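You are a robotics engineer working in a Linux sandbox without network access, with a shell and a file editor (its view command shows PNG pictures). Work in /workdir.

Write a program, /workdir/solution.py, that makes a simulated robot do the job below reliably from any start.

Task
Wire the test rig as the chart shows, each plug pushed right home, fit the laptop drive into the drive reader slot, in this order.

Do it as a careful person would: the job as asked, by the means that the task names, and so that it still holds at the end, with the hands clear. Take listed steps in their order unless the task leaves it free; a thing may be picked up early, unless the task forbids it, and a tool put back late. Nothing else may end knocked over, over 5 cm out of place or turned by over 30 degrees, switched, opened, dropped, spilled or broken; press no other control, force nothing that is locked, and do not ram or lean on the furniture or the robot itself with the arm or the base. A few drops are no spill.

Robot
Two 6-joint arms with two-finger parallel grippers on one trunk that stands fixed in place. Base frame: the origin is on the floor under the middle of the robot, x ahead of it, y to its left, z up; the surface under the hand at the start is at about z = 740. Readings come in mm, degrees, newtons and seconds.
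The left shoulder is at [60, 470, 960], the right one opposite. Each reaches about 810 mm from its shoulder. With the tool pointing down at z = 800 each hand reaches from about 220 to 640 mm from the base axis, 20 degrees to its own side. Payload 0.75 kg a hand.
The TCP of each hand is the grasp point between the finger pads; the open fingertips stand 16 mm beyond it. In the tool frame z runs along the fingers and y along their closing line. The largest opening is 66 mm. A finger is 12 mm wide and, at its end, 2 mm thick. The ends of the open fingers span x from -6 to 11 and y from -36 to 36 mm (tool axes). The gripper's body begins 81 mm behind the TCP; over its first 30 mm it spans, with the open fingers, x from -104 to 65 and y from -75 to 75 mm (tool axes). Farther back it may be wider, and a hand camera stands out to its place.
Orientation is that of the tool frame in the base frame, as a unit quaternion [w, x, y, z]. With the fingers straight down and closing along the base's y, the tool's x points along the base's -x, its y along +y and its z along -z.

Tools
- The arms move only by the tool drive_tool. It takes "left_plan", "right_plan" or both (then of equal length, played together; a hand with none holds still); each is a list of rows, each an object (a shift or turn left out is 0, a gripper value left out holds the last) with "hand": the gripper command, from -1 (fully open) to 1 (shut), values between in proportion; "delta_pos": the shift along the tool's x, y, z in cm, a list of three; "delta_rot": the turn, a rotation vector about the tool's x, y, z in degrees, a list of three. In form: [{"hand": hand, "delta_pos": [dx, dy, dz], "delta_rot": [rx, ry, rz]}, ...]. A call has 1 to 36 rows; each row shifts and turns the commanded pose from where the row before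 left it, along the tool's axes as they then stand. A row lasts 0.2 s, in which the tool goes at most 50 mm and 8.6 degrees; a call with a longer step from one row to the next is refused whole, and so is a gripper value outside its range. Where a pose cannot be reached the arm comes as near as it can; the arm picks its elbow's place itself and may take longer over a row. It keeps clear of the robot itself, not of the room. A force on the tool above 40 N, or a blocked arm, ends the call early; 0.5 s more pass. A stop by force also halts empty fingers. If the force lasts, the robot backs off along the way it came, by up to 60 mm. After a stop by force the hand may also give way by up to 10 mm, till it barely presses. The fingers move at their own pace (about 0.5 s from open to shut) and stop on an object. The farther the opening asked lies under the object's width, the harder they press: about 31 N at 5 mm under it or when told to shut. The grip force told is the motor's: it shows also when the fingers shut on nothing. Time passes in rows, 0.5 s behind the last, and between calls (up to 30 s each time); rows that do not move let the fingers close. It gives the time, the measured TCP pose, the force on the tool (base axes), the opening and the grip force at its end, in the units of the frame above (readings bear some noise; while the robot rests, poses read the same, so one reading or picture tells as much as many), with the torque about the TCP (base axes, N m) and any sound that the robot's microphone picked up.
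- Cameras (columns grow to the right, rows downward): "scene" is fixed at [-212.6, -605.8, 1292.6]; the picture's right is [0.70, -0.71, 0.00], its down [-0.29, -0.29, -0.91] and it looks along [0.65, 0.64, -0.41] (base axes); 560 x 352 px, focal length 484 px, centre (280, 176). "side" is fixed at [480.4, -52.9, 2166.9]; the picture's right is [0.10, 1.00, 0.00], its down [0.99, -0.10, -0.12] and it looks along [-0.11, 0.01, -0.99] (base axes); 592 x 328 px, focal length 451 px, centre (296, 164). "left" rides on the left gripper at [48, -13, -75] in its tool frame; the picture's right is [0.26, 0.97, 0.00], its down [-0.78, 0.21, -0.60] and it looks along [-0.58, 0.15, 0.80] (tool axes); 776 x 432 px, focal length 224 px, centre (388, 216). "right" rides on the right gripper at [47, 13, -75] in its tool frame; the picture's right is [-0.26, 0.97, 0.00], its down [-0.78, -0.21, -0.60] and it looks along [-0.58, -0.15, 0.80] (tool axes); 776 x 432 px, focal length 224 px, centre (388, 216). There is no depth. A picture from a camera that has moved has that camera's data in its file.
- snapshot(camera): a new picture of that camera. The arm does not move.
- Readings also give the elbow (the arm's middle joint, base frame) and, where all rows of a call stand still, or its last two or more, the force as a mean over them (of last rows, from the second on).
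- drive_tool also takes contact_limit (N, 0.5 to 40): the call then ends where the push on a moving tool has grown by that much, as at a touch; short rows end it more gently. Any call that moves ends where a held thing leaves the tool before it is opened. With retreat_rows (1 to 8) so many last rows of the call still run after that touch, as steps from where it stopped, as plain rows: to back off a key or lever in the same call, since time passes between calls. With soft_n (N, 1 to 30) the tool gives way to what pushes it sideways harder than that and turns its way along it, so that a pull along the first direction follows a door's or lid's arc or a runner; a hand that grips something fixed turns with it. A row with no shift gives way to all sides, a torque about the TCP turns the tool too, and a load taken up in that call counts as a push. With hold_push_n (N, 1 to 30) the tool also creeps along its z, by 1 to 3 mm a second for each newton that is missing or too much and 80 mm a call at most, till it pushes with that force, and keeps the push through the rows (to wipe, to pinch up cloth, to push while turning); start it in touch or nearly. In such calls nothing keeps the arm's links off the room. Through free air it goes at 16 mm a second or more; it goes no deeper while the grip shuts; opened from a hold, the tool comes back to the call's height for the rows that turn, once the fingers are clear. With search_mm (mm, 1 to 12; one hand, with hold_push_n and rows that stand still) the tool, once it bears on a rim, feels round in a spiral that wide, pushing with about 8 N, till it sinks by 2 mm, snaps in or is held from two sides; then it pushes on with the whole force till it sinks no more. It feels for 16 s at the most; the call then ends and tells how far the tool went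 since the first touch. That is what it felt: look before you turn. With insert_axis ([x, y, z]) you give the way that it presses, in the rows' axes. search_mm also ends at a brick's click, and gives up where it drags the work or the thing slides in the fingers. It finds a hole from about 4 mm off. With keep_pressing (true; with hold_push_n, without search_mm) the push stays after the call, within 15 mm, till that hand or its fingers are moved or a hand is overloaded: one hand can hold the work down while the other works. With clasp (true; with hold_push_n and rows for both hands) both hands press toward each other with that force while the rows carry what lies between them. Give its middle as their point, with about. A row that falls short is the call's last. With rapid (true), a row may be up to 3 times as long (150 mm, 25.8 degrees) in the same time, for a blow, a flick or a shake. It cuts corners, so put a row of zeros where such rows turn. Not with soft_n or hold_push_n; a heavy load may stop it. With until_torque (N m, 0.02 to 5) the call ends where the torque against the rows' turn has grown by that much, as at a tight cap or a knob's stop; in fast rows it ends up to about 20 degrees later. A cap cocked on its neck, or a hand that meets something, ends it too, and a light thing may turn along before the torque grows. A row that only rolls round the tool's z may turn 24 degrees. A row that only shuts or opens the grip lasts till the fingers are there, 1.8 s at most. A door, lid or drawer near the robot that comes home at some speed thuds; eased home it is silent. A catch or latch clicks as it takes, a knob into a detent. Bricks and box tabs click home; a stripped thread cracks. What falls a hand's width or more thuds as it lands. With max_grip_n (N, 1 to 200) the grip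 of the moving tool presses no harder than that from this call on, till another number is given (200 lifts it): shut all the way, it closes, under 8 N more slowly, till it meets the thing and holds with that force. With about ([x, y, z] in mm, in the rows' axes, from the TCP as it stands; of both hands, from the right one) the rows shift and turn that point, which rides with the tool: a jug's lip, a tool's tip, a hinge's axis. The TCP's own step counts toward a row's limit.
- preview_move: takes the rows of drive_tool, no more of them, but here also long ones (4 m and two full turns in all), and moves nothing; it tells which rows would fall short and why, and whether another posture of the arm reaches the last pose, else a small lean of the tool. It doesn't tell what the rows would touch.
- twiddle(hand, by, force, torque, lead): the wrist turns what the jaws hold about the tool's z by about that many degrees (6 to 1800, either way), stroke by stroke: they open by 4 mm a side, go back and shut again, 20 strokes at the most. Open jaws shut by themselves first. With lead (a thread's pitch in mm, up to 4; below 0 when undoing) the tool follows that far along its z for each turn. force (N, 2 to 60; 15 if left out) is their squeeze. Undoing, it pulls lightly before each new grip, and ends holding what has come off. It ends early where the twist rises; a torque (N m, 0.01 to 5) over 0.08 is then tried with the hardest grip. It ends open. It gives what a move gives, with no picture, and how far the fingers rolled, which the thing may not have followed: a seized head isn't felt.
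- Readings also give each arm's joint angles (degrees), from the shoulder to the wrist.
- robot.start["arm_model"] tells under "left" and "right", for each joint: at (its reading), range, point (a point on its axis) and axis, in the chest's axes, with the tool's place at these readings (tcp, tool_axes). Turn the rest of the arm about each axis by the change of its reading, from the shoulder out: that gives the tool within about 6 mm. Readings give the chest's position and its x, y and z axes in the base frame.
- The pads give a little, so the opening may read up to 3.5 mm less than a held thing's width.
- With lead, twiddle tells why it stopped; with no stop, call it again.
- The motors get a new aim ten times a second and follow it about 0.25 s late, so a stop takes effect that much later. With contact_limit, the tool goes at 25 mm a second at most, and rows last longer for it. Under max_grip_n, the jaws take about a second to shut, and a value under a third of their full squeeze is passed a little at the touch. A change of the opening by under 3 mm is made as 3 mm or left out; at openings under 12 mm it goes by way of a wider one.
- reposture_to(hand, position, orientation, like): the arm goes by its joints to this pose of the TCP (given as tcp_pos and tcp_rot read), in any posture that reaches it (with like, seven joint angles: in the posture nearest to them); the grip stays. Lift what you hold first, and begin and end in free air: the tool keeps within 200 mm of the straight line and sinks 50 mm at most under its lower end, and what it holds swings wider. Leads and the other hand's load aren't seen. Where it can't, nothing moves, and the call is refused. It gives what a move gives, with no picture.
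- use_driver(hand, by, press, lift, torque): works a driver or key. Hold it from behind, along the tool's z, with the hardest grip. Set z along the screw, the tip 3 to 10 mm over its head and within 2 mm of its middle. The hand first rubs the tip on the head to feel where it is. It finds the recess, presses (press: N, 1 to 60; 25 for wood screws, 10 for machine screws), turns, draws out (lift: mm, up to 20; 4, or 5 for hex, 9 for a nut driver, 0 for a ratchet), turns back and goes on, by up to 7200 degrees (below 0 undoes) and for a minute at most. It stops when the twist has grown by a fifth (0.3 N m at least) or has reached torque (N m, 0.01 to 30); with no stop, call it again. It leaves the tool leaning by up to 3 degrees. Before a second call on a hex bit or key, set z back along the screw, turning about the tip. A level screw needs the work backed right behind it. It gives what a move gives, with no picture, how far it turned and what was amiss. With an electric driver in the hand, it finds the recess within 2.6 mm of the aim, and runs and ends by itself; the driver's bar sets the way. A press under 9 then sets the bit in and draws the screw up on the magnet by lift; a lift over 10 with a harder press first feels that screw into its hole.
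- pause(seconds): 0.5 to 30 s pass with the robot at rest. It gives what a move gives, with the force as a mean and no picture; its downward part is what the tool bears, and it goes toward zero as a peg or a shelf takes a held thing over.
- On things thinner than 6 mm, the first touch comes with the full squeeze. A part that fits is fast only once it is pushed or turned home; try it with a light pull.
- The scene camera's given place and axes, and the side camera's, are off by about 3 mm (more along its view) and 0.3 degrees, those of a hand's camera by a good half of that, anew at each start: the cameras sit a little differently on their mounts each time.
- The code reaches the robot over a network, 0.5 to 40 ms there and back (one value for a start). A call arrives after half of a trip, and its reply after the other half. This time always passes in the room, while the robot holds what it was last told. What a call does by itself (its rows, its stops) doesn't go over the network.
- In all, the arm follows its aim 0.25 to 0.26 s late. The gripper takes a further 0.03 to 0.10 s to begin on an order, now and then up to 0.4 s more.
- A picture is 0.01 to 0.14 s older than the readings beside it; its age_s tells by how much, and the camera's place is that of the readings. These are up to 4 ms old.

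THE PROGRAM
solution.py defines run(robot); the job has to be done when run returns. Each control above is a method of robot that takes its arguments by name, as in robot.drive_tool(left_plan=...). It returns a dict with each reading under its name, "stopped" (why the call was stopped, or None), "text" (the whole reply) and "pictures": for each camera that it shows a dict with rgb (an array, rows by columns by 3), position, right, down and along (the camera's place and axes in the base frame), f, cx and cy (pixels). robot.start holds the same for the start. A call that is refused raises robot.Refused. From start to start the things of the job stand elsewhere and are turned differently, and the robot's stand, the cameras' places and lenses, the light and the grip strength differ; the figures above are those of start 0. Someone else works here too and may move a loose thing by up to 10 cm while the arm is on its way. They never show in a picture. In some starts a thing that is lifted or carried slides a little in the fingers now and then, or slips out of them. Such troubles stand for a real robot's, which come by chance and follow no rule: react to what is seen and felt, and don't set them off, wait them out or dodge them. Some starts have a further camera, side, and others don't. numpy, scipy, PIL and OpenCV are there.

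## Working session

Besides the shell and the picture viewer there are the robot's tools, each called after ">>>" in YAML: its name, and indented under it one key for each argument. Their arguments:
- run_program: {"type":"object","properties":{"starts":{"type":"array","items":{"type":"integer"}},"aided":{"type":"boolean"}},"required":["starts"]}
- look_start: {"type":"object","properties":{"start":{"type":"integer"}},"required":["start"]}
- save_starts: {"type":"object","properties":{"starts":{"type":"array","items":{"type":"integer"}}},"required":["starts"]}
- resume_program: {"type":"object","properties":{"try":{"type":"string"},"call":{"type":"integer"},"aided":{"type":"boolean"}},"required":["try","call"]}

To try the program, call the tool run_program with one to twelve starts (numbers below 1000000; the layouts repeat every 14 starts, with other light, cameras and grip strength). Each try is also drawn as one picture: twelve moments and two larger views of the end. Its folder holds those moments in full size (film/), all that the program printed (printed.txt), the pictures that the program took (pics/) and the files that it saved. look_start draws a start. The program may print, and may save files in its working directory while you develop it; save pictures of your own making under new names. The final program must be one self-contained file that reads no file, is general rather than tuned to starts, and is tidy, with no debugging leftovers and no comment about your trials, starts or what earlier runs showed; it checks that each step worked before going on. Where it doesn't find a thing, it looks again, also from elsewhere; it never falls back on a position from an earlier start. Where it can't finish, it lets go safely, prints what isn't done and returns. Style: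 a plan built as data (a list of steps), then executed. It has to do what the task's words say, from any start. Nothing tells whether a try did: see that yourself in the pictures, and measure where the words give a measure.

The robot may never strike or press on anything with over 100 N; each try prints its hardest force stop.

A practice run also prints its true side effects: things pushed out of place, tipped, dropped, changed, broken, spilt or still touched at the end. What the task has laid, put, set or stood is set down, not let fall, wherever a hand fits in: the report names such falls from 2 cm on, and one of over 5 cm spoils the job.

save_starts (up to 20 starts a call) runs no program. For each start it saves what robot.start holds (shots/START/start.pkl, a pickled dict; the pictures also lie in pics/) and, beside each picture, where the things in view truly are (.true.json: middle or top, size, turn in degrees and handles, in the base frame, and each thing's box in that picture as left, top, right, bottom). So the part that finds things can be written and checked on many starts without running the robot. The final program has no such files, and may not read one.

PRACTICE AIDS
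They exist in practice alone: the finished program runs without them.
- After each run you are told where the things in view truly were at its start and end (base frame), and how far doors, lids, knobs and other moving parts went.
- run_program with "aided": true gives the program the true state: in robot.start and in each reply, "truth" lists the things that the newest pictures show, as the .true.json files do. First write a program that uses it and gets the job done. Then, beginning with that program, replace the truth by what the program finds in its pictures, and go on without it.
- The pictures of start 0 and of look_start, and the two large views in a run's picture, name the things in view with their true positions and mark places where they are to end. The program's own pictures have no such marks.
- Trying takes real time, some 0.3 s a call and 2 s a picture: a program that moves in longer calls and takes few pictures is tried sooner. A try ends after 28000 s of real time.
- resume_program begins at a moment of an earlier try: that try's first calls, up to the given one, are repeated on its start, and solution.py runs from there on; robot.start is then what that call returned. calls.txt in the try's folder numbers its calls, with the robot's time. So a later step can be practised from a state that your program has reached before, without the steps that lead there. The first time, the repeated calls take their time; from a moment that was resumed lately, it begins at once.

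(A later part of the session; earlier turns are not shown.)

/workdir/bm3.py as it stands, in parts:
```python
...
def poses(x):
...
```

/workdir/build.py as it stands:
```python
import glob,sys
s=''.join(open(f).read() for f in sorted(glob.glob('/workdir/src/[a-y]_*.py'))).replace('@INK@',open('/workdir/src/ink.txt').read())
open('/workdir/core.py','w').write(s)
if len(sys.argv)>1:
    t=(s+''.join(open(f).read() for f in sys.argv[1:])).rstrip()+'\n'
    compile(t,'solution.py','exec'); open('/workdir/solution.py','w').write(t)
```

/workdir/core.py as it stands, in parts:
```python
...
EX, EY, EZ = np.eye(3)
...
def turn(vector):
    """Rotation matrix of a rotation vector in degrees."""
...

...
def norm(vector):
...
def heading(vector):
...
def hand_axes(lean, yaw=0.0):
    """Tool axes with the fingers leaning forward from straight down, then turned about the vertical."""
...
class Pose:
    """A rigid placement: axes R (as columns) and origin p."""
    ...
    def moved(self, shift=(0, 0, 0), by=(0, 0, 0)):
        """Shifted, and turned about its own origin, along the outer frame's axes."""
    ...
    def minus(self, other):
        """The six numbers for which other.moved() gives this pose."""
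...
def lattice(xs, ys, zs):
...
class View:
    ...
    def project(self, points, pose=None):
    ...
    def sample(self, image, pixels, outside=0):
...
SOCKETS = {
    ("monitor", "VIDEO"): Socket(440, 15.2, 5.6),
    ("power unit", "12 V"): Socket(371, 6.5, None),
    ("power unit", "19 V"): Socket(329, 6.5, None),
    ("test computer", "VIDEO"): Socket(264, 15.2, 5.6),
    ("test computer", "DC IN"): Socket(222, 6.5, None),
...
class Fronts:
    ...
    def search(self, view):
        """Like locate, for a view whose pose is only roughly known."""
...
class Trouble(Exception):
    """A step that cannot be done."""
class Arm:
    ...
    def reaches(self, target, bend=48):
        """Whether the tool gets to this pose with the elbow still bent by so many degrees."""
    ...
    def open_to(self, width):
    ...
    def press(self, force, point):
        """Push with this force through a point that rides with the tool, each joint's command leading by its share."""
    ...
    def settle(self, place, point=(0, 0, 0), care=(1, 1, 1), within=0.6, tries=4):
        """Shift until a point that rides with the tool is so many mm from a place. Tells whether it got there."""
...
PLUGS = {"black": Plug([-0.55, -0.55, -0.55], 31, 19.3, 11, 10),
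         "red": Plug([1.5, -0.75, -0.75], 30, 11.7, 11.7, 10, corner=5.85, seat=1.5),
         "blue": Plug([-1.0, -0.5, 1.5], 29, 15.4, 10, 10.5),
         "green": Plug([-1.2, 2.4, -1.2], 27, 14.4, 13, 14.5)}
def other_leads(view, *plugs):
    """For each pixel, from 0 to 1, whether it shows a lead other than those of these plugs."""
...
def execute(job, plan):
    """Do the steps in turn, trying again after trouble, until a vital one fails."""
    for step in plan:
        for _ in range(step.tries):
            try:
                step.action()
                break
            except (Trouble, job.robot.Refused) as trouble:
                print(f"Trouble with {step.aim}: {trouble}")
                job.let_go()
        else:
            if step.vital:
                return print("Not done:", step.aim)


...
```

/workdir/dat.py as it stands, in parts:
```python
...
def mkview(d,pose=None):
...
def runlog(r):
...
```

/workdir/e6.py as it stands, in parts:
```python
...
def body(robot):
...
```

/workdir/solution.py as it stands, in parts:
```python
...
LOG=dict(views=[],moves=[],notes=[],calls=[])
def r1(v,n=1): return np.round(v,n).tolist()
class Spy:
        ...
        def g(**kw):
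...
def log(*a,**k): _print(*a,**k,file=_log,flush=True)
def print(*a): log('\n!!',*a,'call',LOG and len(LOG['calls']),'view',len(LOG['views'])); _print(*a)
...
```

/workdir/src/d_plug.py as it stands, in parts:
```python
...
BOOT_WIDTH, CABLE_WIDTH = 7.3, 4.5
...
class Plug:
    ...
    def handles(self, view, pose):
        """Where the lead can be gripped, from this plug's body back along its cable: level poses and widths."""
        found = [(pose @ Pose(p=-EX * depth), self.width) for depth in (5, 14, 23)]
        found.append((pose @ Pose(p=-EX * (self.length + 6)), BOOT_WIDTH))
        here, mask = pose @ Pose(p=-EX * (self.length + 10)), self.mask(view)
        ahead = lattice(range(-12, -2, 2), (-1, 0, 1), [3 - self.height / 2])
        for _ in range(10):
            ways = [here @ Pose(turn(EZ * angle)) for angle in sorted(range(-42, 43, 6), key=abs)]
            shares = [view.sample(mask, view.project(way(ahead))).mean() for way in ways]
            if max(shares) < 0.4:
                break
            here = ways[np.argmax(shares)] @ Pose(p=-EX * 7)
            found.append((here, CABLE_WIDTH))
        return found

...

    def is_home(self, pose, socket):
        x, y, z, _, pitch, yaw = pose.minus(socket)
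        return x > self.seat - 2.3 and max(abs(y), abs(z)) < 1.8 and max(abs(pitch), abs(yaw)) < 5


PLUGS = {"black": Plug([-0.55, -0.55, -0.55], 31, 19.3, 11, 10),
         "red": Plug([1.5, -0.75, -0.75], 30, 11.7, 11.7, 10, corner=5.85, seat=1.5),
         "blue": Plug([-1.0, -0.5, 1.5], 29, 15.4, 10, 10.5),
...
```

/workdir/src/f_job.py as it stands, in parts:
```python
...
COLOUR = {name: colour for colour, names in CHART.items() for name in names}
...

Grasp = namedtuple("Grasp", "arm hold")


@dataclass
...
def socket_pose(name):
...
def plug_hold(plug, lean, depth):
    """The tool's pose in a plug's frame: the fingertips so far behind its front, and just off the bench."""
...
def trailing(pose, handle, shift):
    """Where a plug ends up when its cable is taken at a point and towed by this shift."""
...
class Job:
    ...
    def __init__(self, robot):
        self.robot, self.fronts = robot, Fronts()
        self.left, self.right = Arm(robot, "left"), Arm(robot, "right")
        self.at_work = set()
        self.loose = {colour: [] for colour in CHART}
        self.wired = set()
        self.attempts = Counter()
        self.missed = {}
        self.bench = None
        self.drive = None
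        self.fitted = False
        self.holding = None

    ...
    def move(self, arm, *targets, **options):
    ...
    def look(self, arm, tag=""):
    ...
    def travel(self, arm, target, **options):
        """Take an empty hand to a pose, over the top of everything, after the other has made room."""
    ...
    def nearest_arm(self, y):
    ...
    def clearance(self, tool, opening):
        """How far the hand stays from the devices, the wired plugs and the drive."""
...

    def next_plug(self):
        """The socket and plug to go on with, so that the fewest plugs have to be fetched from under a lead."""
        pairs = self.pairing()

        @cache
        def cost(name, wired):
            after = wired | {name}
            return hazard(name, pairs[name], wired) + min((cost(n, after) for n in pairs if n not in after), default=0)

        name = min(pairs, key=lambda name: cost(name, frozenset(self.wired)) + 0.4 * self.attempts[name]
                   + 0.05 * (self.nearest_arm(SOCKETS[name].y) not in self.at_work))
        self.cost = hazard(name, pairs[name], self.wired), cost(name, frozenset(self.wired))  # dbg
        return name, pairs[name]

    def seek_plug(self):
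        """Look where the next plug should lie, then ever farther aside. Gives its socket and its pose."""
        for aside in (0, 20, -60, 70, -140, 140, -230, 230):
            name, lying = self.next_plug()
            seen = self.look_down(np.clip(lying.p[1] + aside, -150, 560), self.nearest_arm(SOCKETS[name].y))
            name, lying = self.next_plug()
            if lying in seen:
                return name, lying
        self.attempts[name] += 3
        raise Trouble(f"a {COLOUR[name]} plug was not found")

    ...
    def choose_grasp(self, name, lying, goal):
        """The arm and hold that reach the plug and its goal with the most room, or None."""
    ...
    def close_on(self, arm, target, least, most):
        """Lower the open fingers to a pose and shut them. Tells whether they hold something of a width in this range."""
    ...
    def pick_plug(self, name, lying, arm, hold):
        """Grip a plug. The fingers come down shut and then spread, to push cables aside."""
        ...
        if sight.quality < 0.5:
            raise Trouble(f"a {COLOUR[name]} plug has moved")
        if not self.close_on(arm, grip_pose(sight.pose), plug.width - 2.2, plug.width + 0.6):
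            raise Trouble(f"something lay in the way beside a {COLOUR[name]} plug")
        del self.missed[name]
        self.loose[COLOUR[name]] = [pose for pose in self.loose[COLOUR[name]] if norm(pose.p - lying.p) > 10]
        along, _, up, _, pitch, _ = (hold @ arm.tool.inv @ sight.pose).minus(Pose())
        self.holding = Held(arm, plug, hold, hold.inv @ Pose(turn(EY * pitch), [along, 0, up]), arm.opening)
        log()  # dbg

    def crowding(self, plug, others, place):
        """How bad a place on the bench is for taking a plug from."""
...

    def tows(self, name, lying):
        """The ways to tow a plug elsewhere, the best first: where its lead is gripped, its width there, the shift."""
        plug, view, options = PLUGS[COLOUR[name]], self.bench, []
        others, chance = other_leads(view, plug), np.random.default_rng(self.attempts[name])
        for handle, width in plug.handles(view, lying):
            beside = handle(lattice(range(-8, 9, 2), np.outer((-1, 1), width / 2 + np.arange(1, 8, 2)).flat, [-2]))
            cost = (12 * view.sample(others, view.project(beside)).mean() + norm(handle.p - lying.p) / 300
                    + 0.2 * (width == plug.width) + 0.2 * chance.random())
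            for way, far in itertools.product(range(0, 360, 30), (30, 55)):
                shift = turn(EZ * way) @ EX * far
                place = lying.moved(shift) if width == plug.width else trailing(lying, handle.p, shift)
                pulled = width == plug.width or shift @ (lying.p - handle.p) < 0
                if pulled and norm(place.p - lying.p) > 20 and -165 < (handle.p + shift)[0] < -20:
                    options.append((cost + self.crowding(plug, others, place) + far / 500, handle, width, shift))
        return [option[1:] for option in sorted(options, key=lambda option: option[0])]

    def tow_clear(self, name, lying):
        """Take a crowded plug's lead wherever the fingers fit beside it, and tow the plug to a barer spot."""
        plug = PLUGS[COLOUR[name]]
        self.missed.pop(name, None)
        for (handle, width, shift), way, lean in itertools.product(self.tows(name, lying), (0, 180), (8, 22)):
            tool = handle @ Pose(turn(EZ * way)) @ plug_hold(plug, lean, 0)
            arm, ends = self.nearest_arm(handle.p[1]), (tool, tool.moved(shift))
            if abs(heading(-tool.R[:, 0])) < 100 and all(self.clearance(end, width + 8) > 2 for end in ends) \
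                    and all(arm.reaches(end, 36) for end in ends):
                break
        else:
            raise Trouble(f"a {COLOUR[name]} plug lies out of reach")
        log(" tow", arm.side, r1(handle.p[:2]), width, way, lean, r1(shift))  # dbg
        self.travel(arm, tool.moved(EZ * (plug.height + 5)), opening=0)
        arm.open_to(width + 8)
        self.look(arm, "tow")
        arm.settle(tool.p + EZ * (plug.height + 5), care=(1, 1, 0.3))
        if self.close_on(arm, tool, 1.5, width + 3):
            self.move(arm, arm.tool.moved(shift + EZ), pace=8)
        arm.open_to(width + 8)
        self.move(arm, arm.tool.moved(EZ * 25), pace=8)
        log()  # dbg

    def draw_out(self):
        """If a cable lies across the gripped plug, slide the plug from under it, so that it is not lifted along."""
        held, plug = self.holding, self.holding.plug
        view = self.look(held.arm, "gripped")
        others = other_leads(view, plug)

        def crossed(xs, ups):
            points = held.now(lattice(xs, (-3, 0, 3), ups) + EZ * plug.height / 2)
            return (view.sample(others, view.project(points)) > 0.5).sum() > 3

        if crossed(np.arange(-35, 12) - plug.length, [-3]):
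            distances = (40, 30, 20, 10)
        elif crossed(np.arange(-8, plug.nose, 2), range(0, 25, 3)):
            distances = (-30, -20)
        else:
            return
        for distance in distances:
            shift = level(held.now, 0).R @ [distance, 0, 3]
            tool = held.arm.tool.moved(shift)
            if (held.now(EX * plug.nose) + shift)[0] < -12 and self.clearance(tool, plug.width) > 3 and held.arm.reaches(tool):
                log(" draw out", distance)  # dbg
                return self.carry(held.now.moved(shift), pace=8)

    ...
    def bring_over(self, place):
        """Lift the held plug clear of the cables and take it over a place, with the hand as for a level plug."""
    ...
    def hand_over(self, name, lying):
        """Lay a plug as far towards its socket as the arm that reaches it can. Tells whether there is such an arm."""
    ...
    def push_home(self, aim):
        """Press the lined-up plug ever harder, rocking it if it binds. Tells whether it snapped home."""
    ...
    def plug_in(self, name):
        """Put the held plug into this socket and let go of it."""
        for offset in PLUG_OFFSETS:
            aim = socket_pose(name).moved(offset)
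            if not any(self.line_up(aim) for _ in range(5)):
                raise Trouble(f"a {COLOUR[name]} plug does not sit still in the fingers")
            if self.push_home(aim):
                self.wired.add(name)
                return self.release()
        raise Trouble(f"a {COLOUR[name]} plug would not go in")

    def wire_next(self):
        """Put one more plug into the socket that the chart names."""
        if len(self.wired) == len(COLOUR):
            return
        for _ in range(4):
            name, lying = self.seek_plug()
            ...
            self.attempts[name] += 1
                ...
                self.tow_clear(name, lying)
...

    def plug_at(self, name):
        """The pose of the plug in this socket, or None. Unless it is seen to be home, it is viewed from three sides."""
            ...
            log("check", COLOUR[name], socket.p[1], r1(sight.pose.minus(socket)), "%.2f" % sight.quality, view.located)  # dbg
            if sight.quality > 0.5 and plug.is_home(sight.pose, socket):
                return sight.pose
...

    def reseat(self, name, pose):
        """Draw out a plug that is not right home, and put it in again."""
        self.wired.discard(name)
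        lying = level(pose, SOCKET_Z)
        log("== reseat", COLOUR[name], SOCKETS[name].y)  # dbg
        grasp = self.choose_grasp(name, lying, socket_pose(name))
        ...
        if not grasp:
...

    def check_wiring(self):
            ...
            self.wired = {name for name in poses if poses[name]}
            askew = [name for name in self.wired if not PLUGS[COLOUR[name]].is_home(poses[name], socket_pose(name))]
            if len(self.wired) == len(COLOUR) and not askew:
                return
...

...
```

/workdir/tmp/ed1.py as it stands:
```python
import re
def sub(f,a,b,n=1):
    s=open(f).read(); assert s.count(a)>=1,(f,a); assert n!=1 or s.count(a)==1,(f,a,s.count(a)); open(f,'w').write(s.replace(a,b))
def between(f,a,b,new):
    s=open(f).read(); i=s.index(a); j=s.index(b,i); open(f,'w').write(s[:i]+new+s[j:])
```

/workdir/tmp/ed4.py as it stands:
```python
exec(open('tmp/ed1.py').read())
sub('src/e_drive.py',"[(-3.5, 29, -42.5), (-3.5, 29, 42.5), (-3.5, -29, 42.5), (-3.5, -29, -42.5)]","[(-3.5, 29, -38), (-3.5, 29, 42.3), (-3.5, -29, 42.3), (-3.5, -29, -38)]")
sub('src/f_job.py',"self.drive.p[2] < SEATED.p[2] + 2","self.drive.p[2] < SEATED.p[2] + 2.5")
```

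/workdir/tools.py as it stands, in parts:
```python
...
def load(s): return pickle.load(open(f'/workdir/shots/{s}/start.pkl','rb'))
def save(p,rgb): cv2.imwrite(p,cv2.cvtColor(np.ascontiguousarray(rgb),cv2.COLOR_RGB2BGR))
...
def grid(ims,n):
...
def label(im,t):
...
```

```bash
cd /workdir && for s in 44 51; do grep -E "^==|then|snap" runs/024_start$s/log.txt | tr -d ',' | cut -c1-110 | sed 's/None//'; done
```

```text
== green 96 [-41.4 4.5] 11 t=56 hazard [0.0 0.6] view 13
  push (22 0 3) [14.2 -0.1 0.9] 29 snap ([-1.3 -0.4 0.8 -1.1 -0.4 -0.2] np.float64(1.0))
  then (0.1 0 0) [14.3 -0.3 1.4] 17  ([-1.2 -0.5 0.8 -1.3 -0.0 -0.4] np.float64(1.0))
  then (24 0 0) [14.5 0.4 0.7] 31  ([-0.9 0.0 0.6 -1.5 0.1 -0.4] np.float64(1.0))
  then (30 0 0) [14.4 -0.2 1.2] 5  ([-1.3 -0.3 0.8 -1.8 0.5 -0.8] np.float64(1.0))
  then (0.1 0 0) [14.3 0.1 1.1] 13  ([-1.2 -0.3 0.8 -1.7 0.2 -1.1] np.float64(1.0))
  then (-2 0 0) [14.2 -0.1 1.0] 17  ([-1.5 -0.3 0.9 -1.5 0.1 -0.9] np.float64(1.0))
  then (-4 0 0) [14.2 -0.1 1.2] 13  ([-1.3 -0.3 0.7 -1.6 -0.1 -0.7] np.float64(1.0))
  then (-6 0 0) [14.2 0.0 1.1] 17  ([-1.4 -0.1 0.9 -1.4 -0.1 -0.7] np.float64(1.0))
  then (-9 0 0) [14.2 -0.0 1.3] 19  ([-1.4 -0.3 0.8 -1.4 -0.5 -0.6] np.float64(1.0))
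  then (-12 0 0) [13.6 0.1 1.4] 23  ([-2.1 -0.2 0.8 -1.4 -0.4 -0.9] np.float64(1.0))
  then (-15 0 0) [12.5 0.2 0.9] 22  ([-3.2 -0.2 0.4 -1.0 0.1 -0.9] np.float64(1.0))
  then (-18 0 0) [7.4 0.5 0.7] 9  ([-8.4 0.4 0.4 -0.8 0.1 -1.3] np.float64(1.0))
  then (-22 0 0) [-12.9 12.6 -4.4] 7 pop ([-27.9 11.9 -4.7 -0.5 0.9 -0.5] np.float64(1.0))
  push (22 0 0) [13.3 -0.3 0.2] 20 snap ([-2.1 -0.1 0.9 -0.2 0.9 -0.5] np.float64(1.0))
  then (0.1 0 0) [14.0 -0.9 0.5] 15  ([-1.3 -0.4 0.8 -0.6 0.5 -0.5] np.float64(1.0))
  then (24 0 0) [14.3 -0.3 -0.2] 21  ([-1.0 -0.1 0.6 -0.6 0.5 -0.5] np.float64(1.0))
  then (30 0 0) [14.3 -0.9 0.1] 6  ([-1.1 -0.3 0.8 -1.0 0.8 -0.5] np.float64(1.0))
  then (0.1 0 0) [14.0 -0.5 0.3] 12  ([-1.3 -0.2 0.9 -1.0 0.8 -0.7] np.float64(1.0))
  then (0.1 3 0) [14.0 -0.5 0.2] 24  ([-1.3 -0.1 0.9 -1.0 0.7 -1.0] np.float64(1.0))
  then (0.1 -3 0) [13.9 -0.6 -0.1] 16  ([-1.5 -0.2 0.8 -1.2 1.3 -0.6] np.float64(1.0))
  then (0.1 0 0) [14.0 -0.4 0.3] 18  ([-1.3 -0.2 0.8 -1.0 0.7 -0.4] np.float64(1.0))
  then (0.1 6 0) [14.0 -0.4 0.1] 21  ([-1.3 -0.1 0.8 -0.8 0.9 -1.0] np.float64(1.0))
  then (0.1 -6 0) [13.9 -0.2 -0.1] 22  ([-1.2 -0.1 0.7 -1.0 -0.1 0.3] np.float64(1.0))
  then (0.1 0 4) [13.9 -0.2 -0.0] 12  ([-1.5 -0.2 0.8 -0.7 0.7 0.1] np.float64(1.0))
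  then (0.1 0 0) [14.2 -0.3 0.3] 12  ([-1.4 -0.1 0.8 -0.6 0.3 0.2] np.float64(1.0))
  then (24 0 0) [14.3 0.5 -0.2] 34  ([-1.2 0.3 0.7 -0.6 0.3 -0.1] np.float64(1.0))
  then (0.1 0 0) [14.2 -0.2 0.2] 14  ([-1.3 0.1 0.8 -0.5 -0.2 -0.4] np.float64(1.0))
== blue 0 [-58.7 124.1] 13 t=174 hazard [0.5 0.6] view 61
  push (22 0 0) [10.2 -0.3 0.2] 24 snap ([-1.1 -0.3 0.7 -0.1 -1.5 0.4] np.float64(1.0))
  then (0.1 0 0) [10.3 -0.5 0.3] 10  ([-1.0 -0.4 0.7 -0.4 -1.0 -0.2] np.float64(1.0))
  then (24 0 0) [10.2 0.3 -0.2] 35  ([-0.8 -0.1 0.5 -0.6 -1.1 -0.5] np.float64(1.0))
  then (30 0 0) [10.3 -0.4 0.3] 6  ([-1.2 -0.4 1.0 -0.9 -0.4 -0.8] np.float64(1.0))
  then (0.1 0 0) [10.3 -0.1 0.3] 19  ([-1.3 -0.2 1.0 -0.8 -0.1 -1.1] np.float64(1.0))
  then (-2 0 0) [10.0 -0.1 0.1] 12  ([-1.2 -0.2 0.8 -0.8 -0.7 -1.0] np.float64(0.98))
  then (-4 0 0) [10.2 -0.1 0.2] 13  ([-1.2 -0.2 0.8 -0.7 -0.7 -0.9] np.float64(0.98))
  then (-6 0 0) [10.5 0.2 0.1] 16  ([-1.1 -0.1 0.7 -0.5 -1.1 -0.8] np.float64(1.0))
  then (-9 0 0) [10.3 0.1 0.2] 17  ([-1.2 -0.1 0.7 -0.3 -1.4 -1.1] np.float64(1.0))
  then (-12 0 0) [10.2 -0.0 0.2] 19  ([-1.2 -0.1 0.7 -0.2 -1.9 -1.1] np.float64(1.0))
  then (-15 0 0) [7.0 -0.5 0.2] 12  ([-4.4 -0.3 0.5 0.2 -1.8 -1.4] np.float64(1.0))
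  then (-18 0 0) [-6.7 3.6 -4.8] 7 pop ([-18.0 3.4 -4.3 -0.0 -0.2 -1.3] np.float64(1.0))
  push (22 0 0) [10.0 -0.6 0.2] 23 snap ([-0.9 -0.5 0.6 -1.0 -0.9 -1.2] np.float64(0.98))
  then (0.1 0 0) [10.2 -0.8 0.4] 16  ([-1.1 -0.3 0.9 -1.1 -0.4 -1.0] np.float64(1.0))
  then (24 0 0) [10.3 0.1 -0.1] 31  ([-0.9 -0.1 0.7 -1.3 -0.6 -1.2] np.float64(0.98))
  then (30 0 0) [10.1 -0.8 0.3] 8  ([-0.9 -0.5 0.8 -1.6 -0.4 -1.1] np.float64(1.0))
  then (0.1 0 0) [10.1 -0.4 0.4] 16  ([-0.9 -0.4 0.8 -1.5 -0.5 -1.2] np.float64(0.98))
  then (0.1 3 0) [10.0 -0.5 0.3] 18  ([-1.1 -0.3 0.8 -1.5 -0.5 -1.7] np.float64(1.0))
  then (0.1 -3 0) [9.9 -0.5 0.2] 8  ([-0.9 -0.4 0.7 -1.7 -0.6 -1.1] np.float64(0.98))
  then (0.1 0 0) [10.2 -0.3 0.2] 20  ([-0.9 -0.3 0.8 -1.7 -0.4 -1.4] np.float64(1.0))
  then (0.1 6 0) [9.8 -0.1 -0.0] 22  ([-1.0 0.1 0.6 -1.5 -0.5 -2.1] np.float64(1.0))
  then (0.1 -6 0) [9.8 -0.1 0.1] 9  ([-1.1 -0.0 0.8 -1.9 -0.7 -1.8] np.float64(0.95))
  then (0.1 0 4) [9.7 -0.2 0.3] 11  ([-1.3 -0.1 1.0 -1.8 -0.2 -2.2] np.float64(0.98))
  then (0.1 0 0) [10.1 -0.3 0.2] 19  ([-1.0 0.0 0.7 -1.8 -0.1 -2.5] np.float64(0.98))
  then (24 0 0) [10.0 -0.4 -0.2] 6  ([-1.1 0.1 0.7 -2.4 0.1 -2.2] np.float64(1.0))
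  then (0.1 0 0) [10.0 -0.2 0.0] 10  ([-1.0 0.2 0.7 -2.2 -0.0 -2.3] np.float64(1.0))
== red 329 [-33.5 243.8] 1 t=60 hazard [0.0 0.1] view 13
  push (22 0 0) [11.9 0.0 -0.5] 33 snap ([0.5 -0.4 0.4 1.1 1.0 0.3] np.float64(1.0))
  then (0.1 0 0) [11.7 0.2 -0.3] 18  ([1.0 -0.3 0.2 1.4 0.4 0.1] np.float64(1.0))
  then (24 0 0) [11.8 -0.4 -0.5] 36  ([0.9 -0.5 0.2 1.7 0.6 0.2] np.float64(1.0))
  then (30 0 0) [11.6 0.0 -0.6] 4  ([0.6 -0.4 0.4 1.9 0.7 0.7] np.float64(0.95))
  then (0.1 0 0) [11.8 -0.0 -0.6] 8  ([0.8 -0.4 0.3 1.8 0.1 0.8] np.float64(1.0))
  then (-2 0 0) [11.5 -0.1 -0.7] 16  ([0.5 -0.3 0.4 1.9 -0.0 0.7] np.float64(1.0))
  then (-4 0 0) [11.6 -0.0 -0.7] 19  ([0.5 -0.4 0.6 1.8 0.1 0.5] np.float64(1.0))
  then (-6 0 0) [11.6 -0.0 -0.6] 12  ([0.6 -0.2 0.5 1.7 -0.3 0.4] np.float64(1.0))
  then (-9 0 0) [11.5 0.1 -0.7] 26  ([0.4 -0.3 0.5 1.7 -0.6 0.2] np.float64(1.0))
  then (-12 0 0) [10.5 -0.2 -0.5] 24  ([-0.2 -0.3 0.4 1.5 -0.8 -0.1] np.float64(1.0))
  then (-15 0 0) [8.6 0.1 -0.7] 24  ([-2.3 -0.4 0.5 1.4 -0.7 -0.4] np.float64(1.0))
  then (-18 0 0) [-10.0 -8.9 -5.9] 12 pop ([-21.2 -9.0 -3.5 1.2 -0.9 -0.0] np.float64(1.0))
  push (22 0 0) [11.3 -0.3 0.4] 32 snap ([0.7 -0.4 0.4 0.5 -0.5 -0.2] np.float64(0.95))
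  then (0.1 0 0) [11.2 -0.1 0.2] 23  ([0.4 -0.4 0.5 0.6 -0.3 -0.0] np.float64(0.98))
  then (24 0 0) [11.1 -0.1 0.0] 3  ([0.4 -0.4 0.6 1.2 -0.7 0.3] np.float64(1.0))
  then (30 0 0) [11.3 -0.2 -0.3] 2  ([0.8 -0.4 0.3 1.3 -1.4 -0.1] np.float64(1.0))
  then (0.1 0 0) [11.4 -0.2 -0.2] 22  ([0.5 -0.4 0.4 1.5 -0.9 0.2] np.float64(1.0))
  then (0.1 3 0) [11.0 -0.3 -0.3] 19  ([0.5 -0.4 0.3 1.7 -0.9 -0.5] np.float64(1.0))
  then (0.1 -3 0) [11.4 -0.2 -0.2] 15  ([0.3 -0.3 0.5 1.6 -0.7 0.2] np.float64(1.0))
  then (0.1 0 0) [11.4 -0.2 -0.4] 15  ([0.5 -0.3 0.4 1.4 -1.0 0.0] np.float64(1.0))
  then (0.1 6 0) [10.9 -0.2 -0.3] 25  ([0.5 -0.2 0.3 1.8 -1.2 -1.0] np.float64(1.0))
  then (0.1 -6 0) [11.4 -0.2 -0.4] 23  ([0.6 -0.4 0.5 1.5 -1.6 -0.2] np.float64(1.0))
  then (0.1 0 4) [11.0 -0.4 -0.4] 10  ([0.5 -0.4 0.5 1.4 -1.1 -0.0] np.float64(1.0))
  then (0.1 0 0) [11.5 -0.1 -0.3] 7  ([0.6 -0.4 0.4 1.2 -0.7 0.1] np.float64(1.0))
  then (24 0 0) [11.5 -0.5 -0.5] 24  ([0.7 -0.6 0.3 1.5 -0.7 0.1] np.float64(1.0))
  then (0.1 0 0) [11.3 -0.2 -0.7] 15  ([0.6 -0.3 0.3 1.7 -1.0 0.3] np.float64(1.0))
== black 264 [-9.5 401.2] 29 t=180 hazard [0.1 0.1] view 59
  push (22 0 0) [10.3 0.8 -0.4] 30 snap ([-1.0 0.1 5.0 0.4 -11.2 -1.3] np.float64(0.85))
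  then (0.1 0 0) [10.4 1.0 -0.4] 23  ([-0.9 0.1 4.9 0.6 -10.6 -0.9] np.float64(0.85))
  then (24 0 0) [10.4 0.4 -0.4] 30  ([-0.8 -0.2 4.8 0.7 -10.5 -0.8] np.float64(0.85))
  then (30 0 0) [10.4 0.8 -0.6] 10  ([-0.9 -0.2 4.9 1.1 -10.5 -0.8] np.float64(0.83))
  then (0.1 0 0) [10.5 0.8 -0.4] 9  ([-0.9 -0.1 5.0 1.0 -10.8 -0.7] np.float64(0.83))
  then (-2 0 0) [9.9 0.7 -0.4] 24  ([-1.1 0.0 5.0 0.6 -11.6 -1.0] np.float64(0.87))
  then (-4 0 0) [10.2 0.8 -0.3] 26  ([-1.1 -0.1 5.0 0.6 -11.2 -0.9] np.float64(0.87))
  then (-6 0 0) [10.3 0.8 -0.3] 24  ([-1.0 -0.0 5.0 0.3 -11.7 -1.0] np.float64(0.85))
  then (-9 0 0) [10.2 0.8 -0.3] 29  ([-1.1 0.0 5.1 0.1 -11.9 -0.8] np.float64(0.87))
  then (-12 0 0) [8.7 0.7 -0.5] 27  ([-1.7 0.5 0.7 0.4 -1.5 0.5] np.float64(0.66))
  then (-15 0 0) [7.7 0.6 -0.3] 26  ([-2.9 0.4 0.6 0.1 -1.3 0.6] np.float64(0.66))
  then (-18 0 0) [-15.4 -12.6 -4.8] 14 pop ([-26.1 -12.9 -4.1 -0.5 2.2 -0.4] np.float64(1.0))
  push (22 0 0) [9.2 0.3 0.5] 28 snap ([-1.2 0.3 1.5 0.8 -3.3 -0.3] np.float64(0.67))
  then (0.1 0 0) [10.2 0.8 0.7] 14  ([-0.6 0.5 1.6 0.9 -3.0 -0.1] np.float64(0.67))
  then (24 0 0) [10.3 0.2 0.4] 23  ([-0.3 0.1 1.5 0.7 -3.0 0.1] np.float64(0.67))
  then (30 0 0) [10.0 0.6 0.4] 2  ([-0.6 0.3 1.7 0.9 -3.3 0.0] np.float64(0.67))
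  then (0.1 0 0) [10.2 0.7 0.4] 8  ([-0.4 0.3 1.6 0.7 -3.3 0.4] np.float64(0.67))
  then (0.1 3 0) [9.8 0.6 0.5] 23  ([-0.6 0.4 1.4 0.7 -2.8 0.3] np.float64(0.67))
  then (0.1 -3 0) [10.1 0.6 0.4] 18  ([-0.5 0.3 1.5 0.5 -3.0 0.5] np.float64(0.67))
  then (0.1 0 0) [10.0 0.6 0.4] 13  ([-0.6 0.3 1.6 0.6 -3.2 0.5] np.float64(0.67))
  then (0.1 6 0) [9.7 0.6 0.4] 24  ([-0.6 0.4 1.5 0.5 -3.0 0.3] np.float64(0.67))
  then (0.1 -6 0) [10.2 0.6 0.4] 29  ([-0.4 0.2 1.3 0.3 -2.8 0.8] np.float64(0.67))
  then (0.1 0 4) [9.5 0.6 0.4] 9  ([-0.7 0.3 1.7 0.3 -3.1 0.9] np.float64(0.67))
  then (0.1 0 0) [10.1 0.9 0.5] 21  ([-0.6 0.3 1.5 0.3 -2.7 0.8] np.float64(0.67))
  then (24 0 0) [10.0 0.6 0.3] 2  ([-0.5 0.3 1.4 0.8 -2.5 0.7] np.float64(0.67))
  then (0.1 0 0) [10.1 0.6 0.5] 15  ([-0.4 0.3 1.4 0.6 -2.8 0.6] np.float64(0.67))
```

```bash
cd /workdir && cat > an43.py <<'EOF'
from dat import *
import pickle,re
P=pickle.load(open('tmp/picks.pkl','rb')); cache={}
def cover(v,plug,pose,x0=None):
    o=other_leads(v,plug)
    pts=lattice(np.arange(-plug.length-(x0 or 0),-1,1.5),(-3,0,3),[plug.height/2])
    return int((v.sample(o,v.project(pose(pts)))>.5).sum())
def crop(v,plug,pose,k,t):
    c=v.project(pose([-plug.length*.6,0,0])).astype(int); h=120/k
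    im=cv2.warpAffine(v.rgb,np.float32([[k,0,-k*(c[0]-h)],[0,k,-k*(c[1]-h)]]),(240,240),flags=cv2.INTER_CUBIC)[::-1,::-1]
    return label((255*(im.clip(0,255)/255)**.75).astype('u1'),t)
A=[];B=[]
for p in P:
    if p['r']=='021_start24' and p['i']>66: continue
    if p['r'] not in cache: cache={p['r']:runlog(p['r'])}
    V=cache[p['r']]['views']; plug=PLUGS[p['c']]
    m=re.match(r'== (\w+) (\S+) \[(\S+), (\S+)\] (\S+)',p['text']); lying=Pose(turn(EZ*float(m[5])),[float(m[3]),float(m[4]),plug.height/2])
    v=mkview(V[p['down']]); n=cover(v,plug,lying); na=cover(mkview(V[p['i']]),plug,Pose(*p['pose']))
    t=f"{p['r'][:3]}_{p['r'][9:]} "
    if n>0 or na>0: A.append(crop(v,plug,lying,2.5,t+f"{p['down']} {n} ab {na}"))
    for i in range(p['i']+1,min(p['i']+5,len(V))):
        if V[i]['tag']=='pre':
            v=mkview(V[i]); g=re.search(r'grasp \w+ cost \S+ (\[.*?\]) (\d+)',p['text'])
            hold=Pose(hand_axes(float(g[2])),eval(g[1])); pose=Pose(*V[i]['tool'])@hold.inv
            o=other_leads(v,plug,PLUGS['black']); ob=other_leads(v,plug)
            pts=lattice(np.arange(-plug.length-10,-12,1.5),(-2,0,2),[plug.height/2-1]); px=v.project(pose(pts))
            n=int((v.sample(ob,px)>.5).sum())
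            if n>2: B.append(crop(v,plug,pose,1.3,t+f"{i} pre {n}"))
            break
print(len(A),len(B))
save('tmp/f.png',grid(A[:14]+B[:21],7))
EOF
python an43.py
```

```text
8 0
```

View /workdir/tmp/f.png

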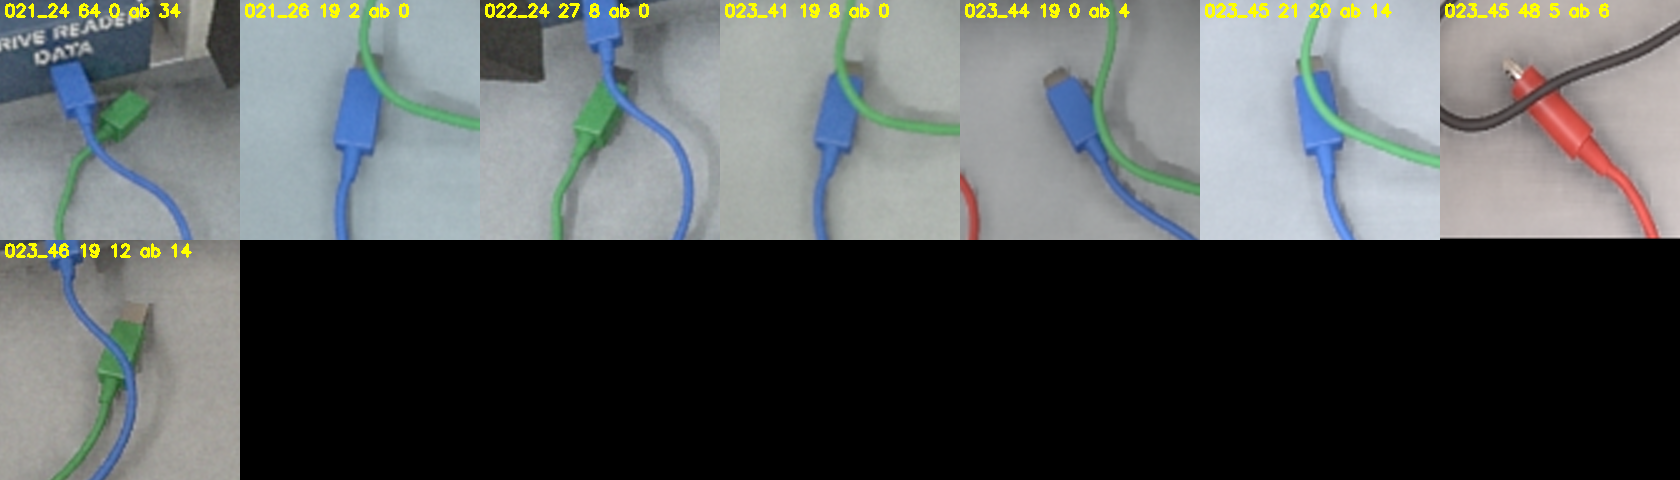

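```bash
cd /workdir && grep -H "!!" runs/019*/log.txt runs/02[0-3]*/log.txt | sed 's/runs\///; s/\/log.txt//; s/Trouble with//; s/ call.*//; s/plug [0-9] of 8/plug/' | sort | uniq -c | cut -c1-150; echo; grep -h "^== [a-z]* " runs/019*/log.txt runs/02[0-3]*/log.txt | wc -l; grep -H "^ held" runs/019*/log.txt runs/02[0-3]*/log.txt | tr -d '[],' | awk '{ if ($4*$4+$5*$5>9 || $6*$6>9) print }' | cut -c1-120; cat src/e_drive.py
```

```text
      1 019_start15:!!  the green lead into the router's LAN socket: the fingers did not close on its plug alone
      3 019_start17:!!  the black lead into the test computer's VIDEO socket: the fingers did not close on its plug alone
      2 019_start17:!!  the red lead into the power unit's 19 V socket: the fingers did not close on its plug alone
      5 019_start20:!!  the blue lead into the test computer's USB 3 socket: the fingers did not close on its plug alone
      1 019_start20:!!  the green lead into the test computer's LAN socket: its plug would not go in
      1 019_start20:!!  the green lead into the test computer's LAN socket: the fingers did not close on its plug alone
      1 019_start20:!! Not done: the black lead into the monitor's VIDEO socket
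      1 019_start20:!! Not done: the black lead into the test computer's VIDEO socket
      1 019_start20:!! Not done: the blue lead into the test computer's USB 3 socket
      1 019_start20:!! Not done: the check of the wiring
      1 019_start20:!! Not done: the drive into the reader's slot
      1 019_start20:!! Not done: the red lead into the power unit's 19 V socket
      1 019_start20:!! Not done: the red lead into the test computer's DC IN socket
      3 020_start19:!!  the drive into the reader's slot: the drive was not found
      1 020_start19:!!  the drive into the reader's slot: the drive would not go into the slot
      1 020_start19:!! Not done: the drive into the reader's slot
      3 020_start20:!!  the drive into the reader's slot: the drive was not found
      1 020_start20:!!  the drive into the reader's slot: the drive would not go into the slot
      1 020_start20:!! Not done: the drive into the reader's slot
      4 020_start26:!!  the blue lead into the test computer's USB 3 socket: the fingers did not get down beside its plug
      2 020_start26:!!  the red lead into the power unit's 19 V socket: its plug lies out of reach
      2 020_start26:!!  the red lead into the power unit's 19 V socket: the fingers did not get down beside its plug
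      1 021_start19:!!  plug: a plug has slid too far in the fingers
      1 021_start19:!!  plug: it slipped out of the fingers
      7 021_start24:!!  plug: a green plug is not where it was
      2 021_start24:!!  plug: a plug has slid too far in the fingers
      5 021_start24:!!  the check of the wiring: a green plug is not where it was
      1 021_start24:!! Not done: the blue lead in the test computer's USB 3 socket
      1 021_start24:!! Not done: the check of the wiring
      1 021_start24:!! Not done: the drive in the reader's slot
      1 021_start24:!! Not done: the green lead in the test computer's LAN socket
      1 021_start29:!!  plug: a black plug does not sit still in the fingers
      1 021_start29:!!  plug: something lay in the way beside a black plug
      1 021_start33:!!  the fitting of the drive: the drive does not stay seated
      1 021_start40:!!  plug: a plug has slid too far in the fingers
      1 021_start40:!!  the fitting of the drive: the drive does not stay seated
      1 023_start43:!!  plug: no arm gets a black plug to its socket
      1 023_start45:!!  plug: it slipped out of the fingers
      6 023_start45:!!  plug: something lay in the way beside a green plug
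      5 023_start45:!!  the check of the wiring: something lay in the way beside a green plug
      1 023_start45:!! Not done: the check of the wiring
      1 023_start45:!! Not done: the drive in the reader's slot
      1 023_start45:!! Not done: the green lead in the router's LAN socket
      1 023_start52:!!  plug: a plug has slid too far in the fingers
      2 023_start52:!!  plug: it slipped out of the fingers

357
runs/019_start18/log.txt: held -0.8 0.9 -3.1 0.0 0.1 -0.4 0.65
runs/019_start18/log.txt: held -1.2 0.4 -4.4 -1.3 0.8 -0.3 1.00
runs/019_start19/log.txt: held -0.9 0.5 -3.7 -1.4 1.1 -0.4 0.98
runs/020_start19/log.txt: held -0.6 -1.6 -2.9 -0.2 0.4 -0.2 0.91
runs/020_start20/log.txt: held -0.0 3.5 -0.0 0.5 0.0 0.1 0.64
runs/020_start20/log.txt: held -0.4 2.7 -2.4 2.1 -0.6 -0.1 0.75
runs/023_start49/log.txt: held -0.0 -1.4 -4.7 0.4 0.0 0.9 0.91 True
# ---------------------------------------------------------------------------------------------- the drive

# The drive's frame lies in its middle, with z up and the label facing -x.
DRIVE_SIZE = np.array([7.0, 70.0, 100.0])
DRIVE_FOOT = np.array([0, 0, -50.0])
LABEL = np.array([(-3.5, 29, -38), (-3.5, 29, 42.3), (-3.5, -29, 42.3), (-3.5, -29, -38)])
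STANDING_Z = 55.0
SEATED = Pose(p=[44, 0, 121])
SLOT_DEPTH = 20.0


def measure_drive(view, pose, spread, lowest=-50):
    """The drive's pose by the outline of its label, of which all below a level is hidden."""
    edges = np.vstack([strokes(a, b, 20) for a, b in zip(LABEL, np.roll(LABEL, -1, 0))])
    return fit_solid(view, view.rgb[..., 0] / view.white[0] * 1.3, edges[edges[:, 0, 2] > lowest], pose, spread, 0.5)


def find_drive(view, level, xs, ys, yaws):
    """The upright drive, sought at these places by its label's orange stripe, or None."""
    light = cv2.GaussianBlur(view.rgb / view.white, (0, 0), 1.0)
    red, green, blue = np.moveaxis(light, 2, 0)
    orange = np.clip((red - blue) / red.clip(0.3) / 0.5, 0, 1) * (np.abs(green / red.clip(0.3) - 0.55) < 0.2)
    paper = np.clip(light.min(2) / 0.8, 0, 1)
    probes = [(orange, 1.0, (18, 25), (-10, 5, 20, 35)), (orange, -1.0, (9, 34), (-10, 5, 20, 35)),
              (paper, 0.7, (-25, -10, 8), (-10, 20, 36)), (paper, -0.7, (-25, -10, 5, 20), (46,)),
              (paper, -0.3, (-32,), (0, 20, 40))]
    places = np.stack(np.meshgrid(xs, ys, [level]), -1).reshape(-1, 1, 3)
    scores = np.zeros((len(yaws), len(places)))
    for score, yaw in zip(scores, yaws):
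        for image, weight, across, up in probes:
            points = np.array(list(itertools.product([-3.5], across, up))) @ turn(EZ * yaw).T
            score += weight * view.sample(np.float32(image * view.free), view.project(places + points)).mean(1)
    way, place = np.unravel_index(np.argmax(scores), scores.shape)
    sight = measure_drive(view, Pose(turn(EZ * yaws[way]), places[place, 0]), (4, 4, 0.5, 0.7, 0.7, 8), -15)
    return sight if scores[way, place] > 0.8 and sight.quality > 0.7 else None
```

```bash
cd /workdir && python - <<'EOF'
from dat import *
for r,cs in (('023_start52',(76,224)),):
    C=runlog(r)['calls']
    for c in cs:
        for n,kw,rep,tag in C[c-4:c]:
            if n=='drive_tool': print(len(kw['right_plan']),rep['t'],rep['right_tcp_pos'],rep['right_opening'],rep['right_gripper_force'],rep.get('stopped'),rep.get('heard'))
        print()
import re
t=open('runs/021_start19/log.txt').read(); m=re.search(r'slipped out.*call (\d+)',t); print(t[m.start()-500:m.end()])
C=runlog('021_start19')['calls']; c=int(m[1])
for n,kw,rep,tag in C[c-4:c]:
    if n=='drive_tool':
        s='left' if 'left_plan' in kw else 'right'; print(len(kw[s+'_plan']),rep['t'],rep[s+'_tcp_pos'],rep[s+'_opening'],rep.get('stopped'),rep.get('heard'))
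EOF
```

```text
3 120.4 [464.1, -81.3, 760.2] 14.8 32.6 None None
8 122.7 [434.9, -79.4, 763.4] 14.8 32.8 None None
13 125.5 [415.0, -182.4, 819.5] 0.0 26.0 stopped in row 10 (right hand): the held thing left the tool; the commanded pose is now the measured one None

3 349.9 [436.0, -172.7, 760.0] 14.8 32.4 None None
6 351.7 [456.3, -174.6, 765.0] 14.8 33.1 None None
11 353.8 [432.2, -183.4, 820.4] 0.0 26.0 stopped in row 6 (right hand): the held thing left the tool; the commanded pose is now the measured one None

.1, -0.2, 0.0] 6 [1.9, -0.4, 0.1] 8   10 [3.5, -0.3, -0.0] 23   14 [4.9, -0.3, -0.1] 25   18 [6.2, -0.4, -0.2] 26   22 [6.9, -0.4, -0.2] 23   22 [10.3, -0.5, 0.6] 22 snap 
== black 264 [-14.9, 355.1] 9 t=247 hazard [0.0, 0.9] view 36
 grasp left cost 0.0 [-16.1, 0.0, 13.5] 25 48
 above [-1.0, -0.1, 0.8, -0.2, 0.2, 0.3] 1.00
 near [-0.1, 0.4, -0.0, 2.0, -0.8, 0.7] 0.99
 down [-0.5, -0.2, -0.4, 0.7, 0.6, -0.4] grip 18.8  hold 0.94 [0.4, 0.2, 0.2, -0.3, -0.5, 0.2] 

!! Trouble with plug 4 of 8: it slipped out of the fingers call 161
5 262.6 [470.2, 164.8, 758.9] 31.9 None None
3 263.9 [470.0, 164.6, 758.8] 18.8 None None
13 266.1 [454.3, 152.1, 817.0] 0.0 stopped in row 5 (left hand): the held thing left the tool; the commanded pose is now the measured one None
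```

```bash
cd /workdir && cp -r src tmp/src_023 && cat > tmp/e1.py <<'EOF'
exec(open('tmp/ed1.py').read())
f='src/f_job.py'; d='src/d_plug.py'
sub(d,'''        found.append((pose @ Pose(p=-EX * (self.length + 6)), BOOT_WIDTH))
''','''        found.append((pose @ Pose(p=-EX * (self.length + 9)), BOOT_WIDTH))
''')
between(d,'    def is_home(','PLUGS = {','''    def is_covered(self, view, pose):
        """Whether another lead runs over this plug's body."""
        top = pose(lattice(np.arange(-self.length, -1, 1.5), (-3, 0, 3), [self.height / 2]))
        return (view.sample(other_leads(view, self), view.project(top)) > 0.5).sum() > 3

    def misfit(self, pose, socket):
        """How far a plug stands proud or askew in a socket: under 1 if it is right home."""
        x, y, z, _, pitch, yaw = pose.minus(socket)
        return max(self.seat - x, abs(y) / 1.3, abs(z) / 1.3, abs(pitch) / 2.8, abs(yaw) / 2.8)


''')
sub(d,'seat=1.5','seat=1.2')
sub(f,'''        self.missed = {}
''','''        self.missed = {}
        self.unsure = None
        self.reseated = set()
''')
sub(f,'def next_plug(self):','def next_plug(self, begun):')
sub(f,'''+ 0.4 * self.attempts[name]
                   + 0.05''','''+ 0.4 * self.attempts[name]
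                   - 2 * (name == begun) + 0.05''')
sub(f,'def seek_plug(self):','def seek_plug(self, begun):')
s=open(f).read().replace('self.next_plug()','self.next_plug(begun)'); open(f,'w').write(s)
between(f,'    def tows(','    def draw_out(','''    def tows(self, name, lying):
        """The ways to tow a plug elsewhere, the best first."""
        plug, view, options = PLUGS[COLOUR[name]], self.bench, []
        others, chance = other_leads(view, plug), np.random.default_rng(self.attempts[name])
        for handle, width in plug.handles(view, lying):
            beside = handle(lattice(range(-8, 9, 2), np.outer((-1, 1), width / 2 + np.arange(1, 8, 2)).flat, [-2]))
            grip_cost = (12 * view.sample(others, view.project(beside)).mean() + norm(handle.p - lying.p) / 300
                         + 0.2 * (width == plug.width) + 0.1 * self.attempts[name] * chance.random())
            for way, far in itertools.product(range(0, 360, 30), (30, 55)):
                shift = turn(EZ * way) @ EX * far
                place = lying.moved(shift) if width == plug.width else trailing(lying, handle.p, shift)
                pulled = width == plug.width or shift @ (lying.p - handle.p) < 0
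                if pulled and norm(place.p - lying.p) > 20 and -165 < (handle.p + shift)[0] < -20:
                    cost = self.crowding(plug, others, place) + (far + abs(place.p[1] - SOCKETS[name].y)) / 500
                    options.append((grip_cost + cost, handle, width, shift, place))
        for _, handle, width, shift, place in sorted(options, key=lambda option: option[0]):
            for way, lean in itertools.product((0, 180), (8, 22)):
                tool = handle @ Pose(turn(EZ * way)) @ plug_hold(plug, lean, 0)
                arm, ends = self.nearest_arm(handle.p[1]), (tool, tool.moved(shift))
                if abs(heading(-tool.R[:, 0])) < 100 and all(
                        self.clearance(end, width + 8) > 2 and arm.reaches(end, 36) for end in ends):
                    yield Tow(arm, tool, width, shift, place)
                    break

    def tow_clear(self, name, lying):
        """Take a crowded plug's lead wherever the fingers fit beside it, and tow the plug to a better spot."""
        plug, tows = PLUGS[COLOUR[name]], list(itertools.islice(self.tows(name, lying), 20))
        self.missed.pop(name, None)
        if not tows:
            raise Trouble(f"a {COLOUR[name]} plug lies out of reach")
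        helpful = (tow for tow in tows if self.choose_grasp(name, tow.place, socket_pose(name)))
        arm, tool, width, shift, _ = next(helpful, tows[0])
        log(" tow", arm.side, r1(tool.p[:2]), width, round(heading(-tool.R[:, 0])), r1(shift), "to", r1(_.p[:2]), round(heading(_.R[:, 0])))  # dbg
        self.travel(arm, tool.moved(EZ * (plug.height + 5)), opening=0)
        arm.open_to(width + 8)
        self.look(arm, "tow")
        arm.settle(tool.p + EZ * (plug.height + 5), care=(1, 1, 0.3))
        if self.close_on(arm, tool, 1.5, width + 3):
            self.move(arm, arm.tool.moved(shift + EZ), pace=8)
        arm.open_to(width + 8)
        self.move(arm, arm.tool.moved(EZ * 25), pace=8)
        log()  # dbg

''')
sub(f,'''Grasp = namedtuple("Grasp", "arm hold")
''','''Grasp = namedtuple("Grasp", "arm hold")
Tow = namedtuple("Tow", "arm tool width shift place")  # the lead is gripped where it has this width
''')
sub(f,'''        log()  # dbg
        arm.press(EX * 0.1, nose)
''','''        for force in (24, 0.1) if home else (0.1,):
            arm.press(EX * force, nose)
            log(" +", r1(arm.tool(nose)[0]), end="")  # dbg
        log()  # dbg
''')
sub(f,'''            if self.push_home(aim):
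                self.wired.add(name)
''','''            self.unsure = name
            home, self.unsure = self.push_home(aim), None
            if home:
                self.wired.add(name)
''')
between(f,'    def wire_next(','    def plug_at(','''    def is_blocked(self, name, lying):
        """Whether a plug had better be moved before it is picked up: it was missed here, or lies under a lead."""
        if name in self.missed and norm(self.missed[name].p - lying.p) < 20:
            return True
        return self.attempts[name] < 3 and PLUGS[COLOUR[name]].is_covered(self.bench, lying)

    def wire_next(self):
        """Put one more plug into the socket that the chart names, unless one that slipped has got home after all."""
        name, self.unsure = self.unsure, None
        if name and self.plug_at(name):
            return self.wired.add(name)
        if len(self.wired) == len(COLOUR):
            return
        for _ in range(4):
            name, lying = self.seek_plug(name)
            log("==", COLOUR[name], SOCKETS[name].y, r1(lying.p[:2]), round(heading(lying.R[:, 0])), "t=%d" % self.robot.t, "hazard", r1(self.cost), "view", len(LOG["views"]) - 1)  # dbg
            self.attempts[name] += 1
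            if self.is_blocked(name, lying):
                self.tow_clear(name, lying)
            elif grasp := self.choose_grasp(name, lying, socket_pose(name)):
                self.pick_plug(name, lying, *grasp)
                self.draw_out()
                self.bring_over(socket_pose(name).moved(-EX * 65))
                return self.plug_in(name)
            elif not self.hand_over(name, lying):
                self.tow_clear(name, lying)
        raise Trouble(f"no arm gets a {COLOUR[name]} plug to its socket")

''')
sub(f,'plug.is_home(sight.pose, socket):','plug.misfit(sight.pose, socket) < 1:')
sub(f,'''        self.wired.discard(name)
''','''        self.wired.discard(name)
        self.reseated.add(name)
''')
sub(f,'''            askew = [name for name in self.wired if not PLUGS[COLOUR[name]].is_home(poses[name], socket_pose(name))]
''','''            askew = [name for name in poses if poses[name] and
                     PLUGS[COLOUR[name]].misfit(poses[name], socket_pose(name)) > (1.8 if name in self.reseated else 1)]
''')
EOF
python tmp/e1.py && python build.py src/y_dbg.txt && python -c "import solution" && sed -n '/def pick_plug/,/def crowding/p' src/f_job.py | tail -12
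```

```text
        log(" near", r1((lying.inv @ sight.pose).minus(Pose())), "%.2f" % sight.quality)  # dbg
        if sight.quality < 0.5:
            raise Trouble(f"a {COLOUR[name]} plug has moved")
        if not self.close_on(arm, grip_pose(sight.pose), plug.width - 2.2, plug.width + 0.6):
            raise Trouble(f"something lay in the way beside a {COLOUR[name]} plug")
        del self.missed[name]
        self.loose[COLOUR[name]] = [pose for pose in self.loose[COLOUR[name]] if norm(pose.p - lying.p) > 10]
        along, _, up, _, pitch, _ = (hold @ arm.tool.inv @ sight.pose).minus(Pose())
        self.holding = Held(arm, plug, hold, hold.inv @ Pose(turn(EY * pitch), [along, 0, up]), arm.opening)
        log()  # dbg

    def crowding(self, plug, others, place):
```

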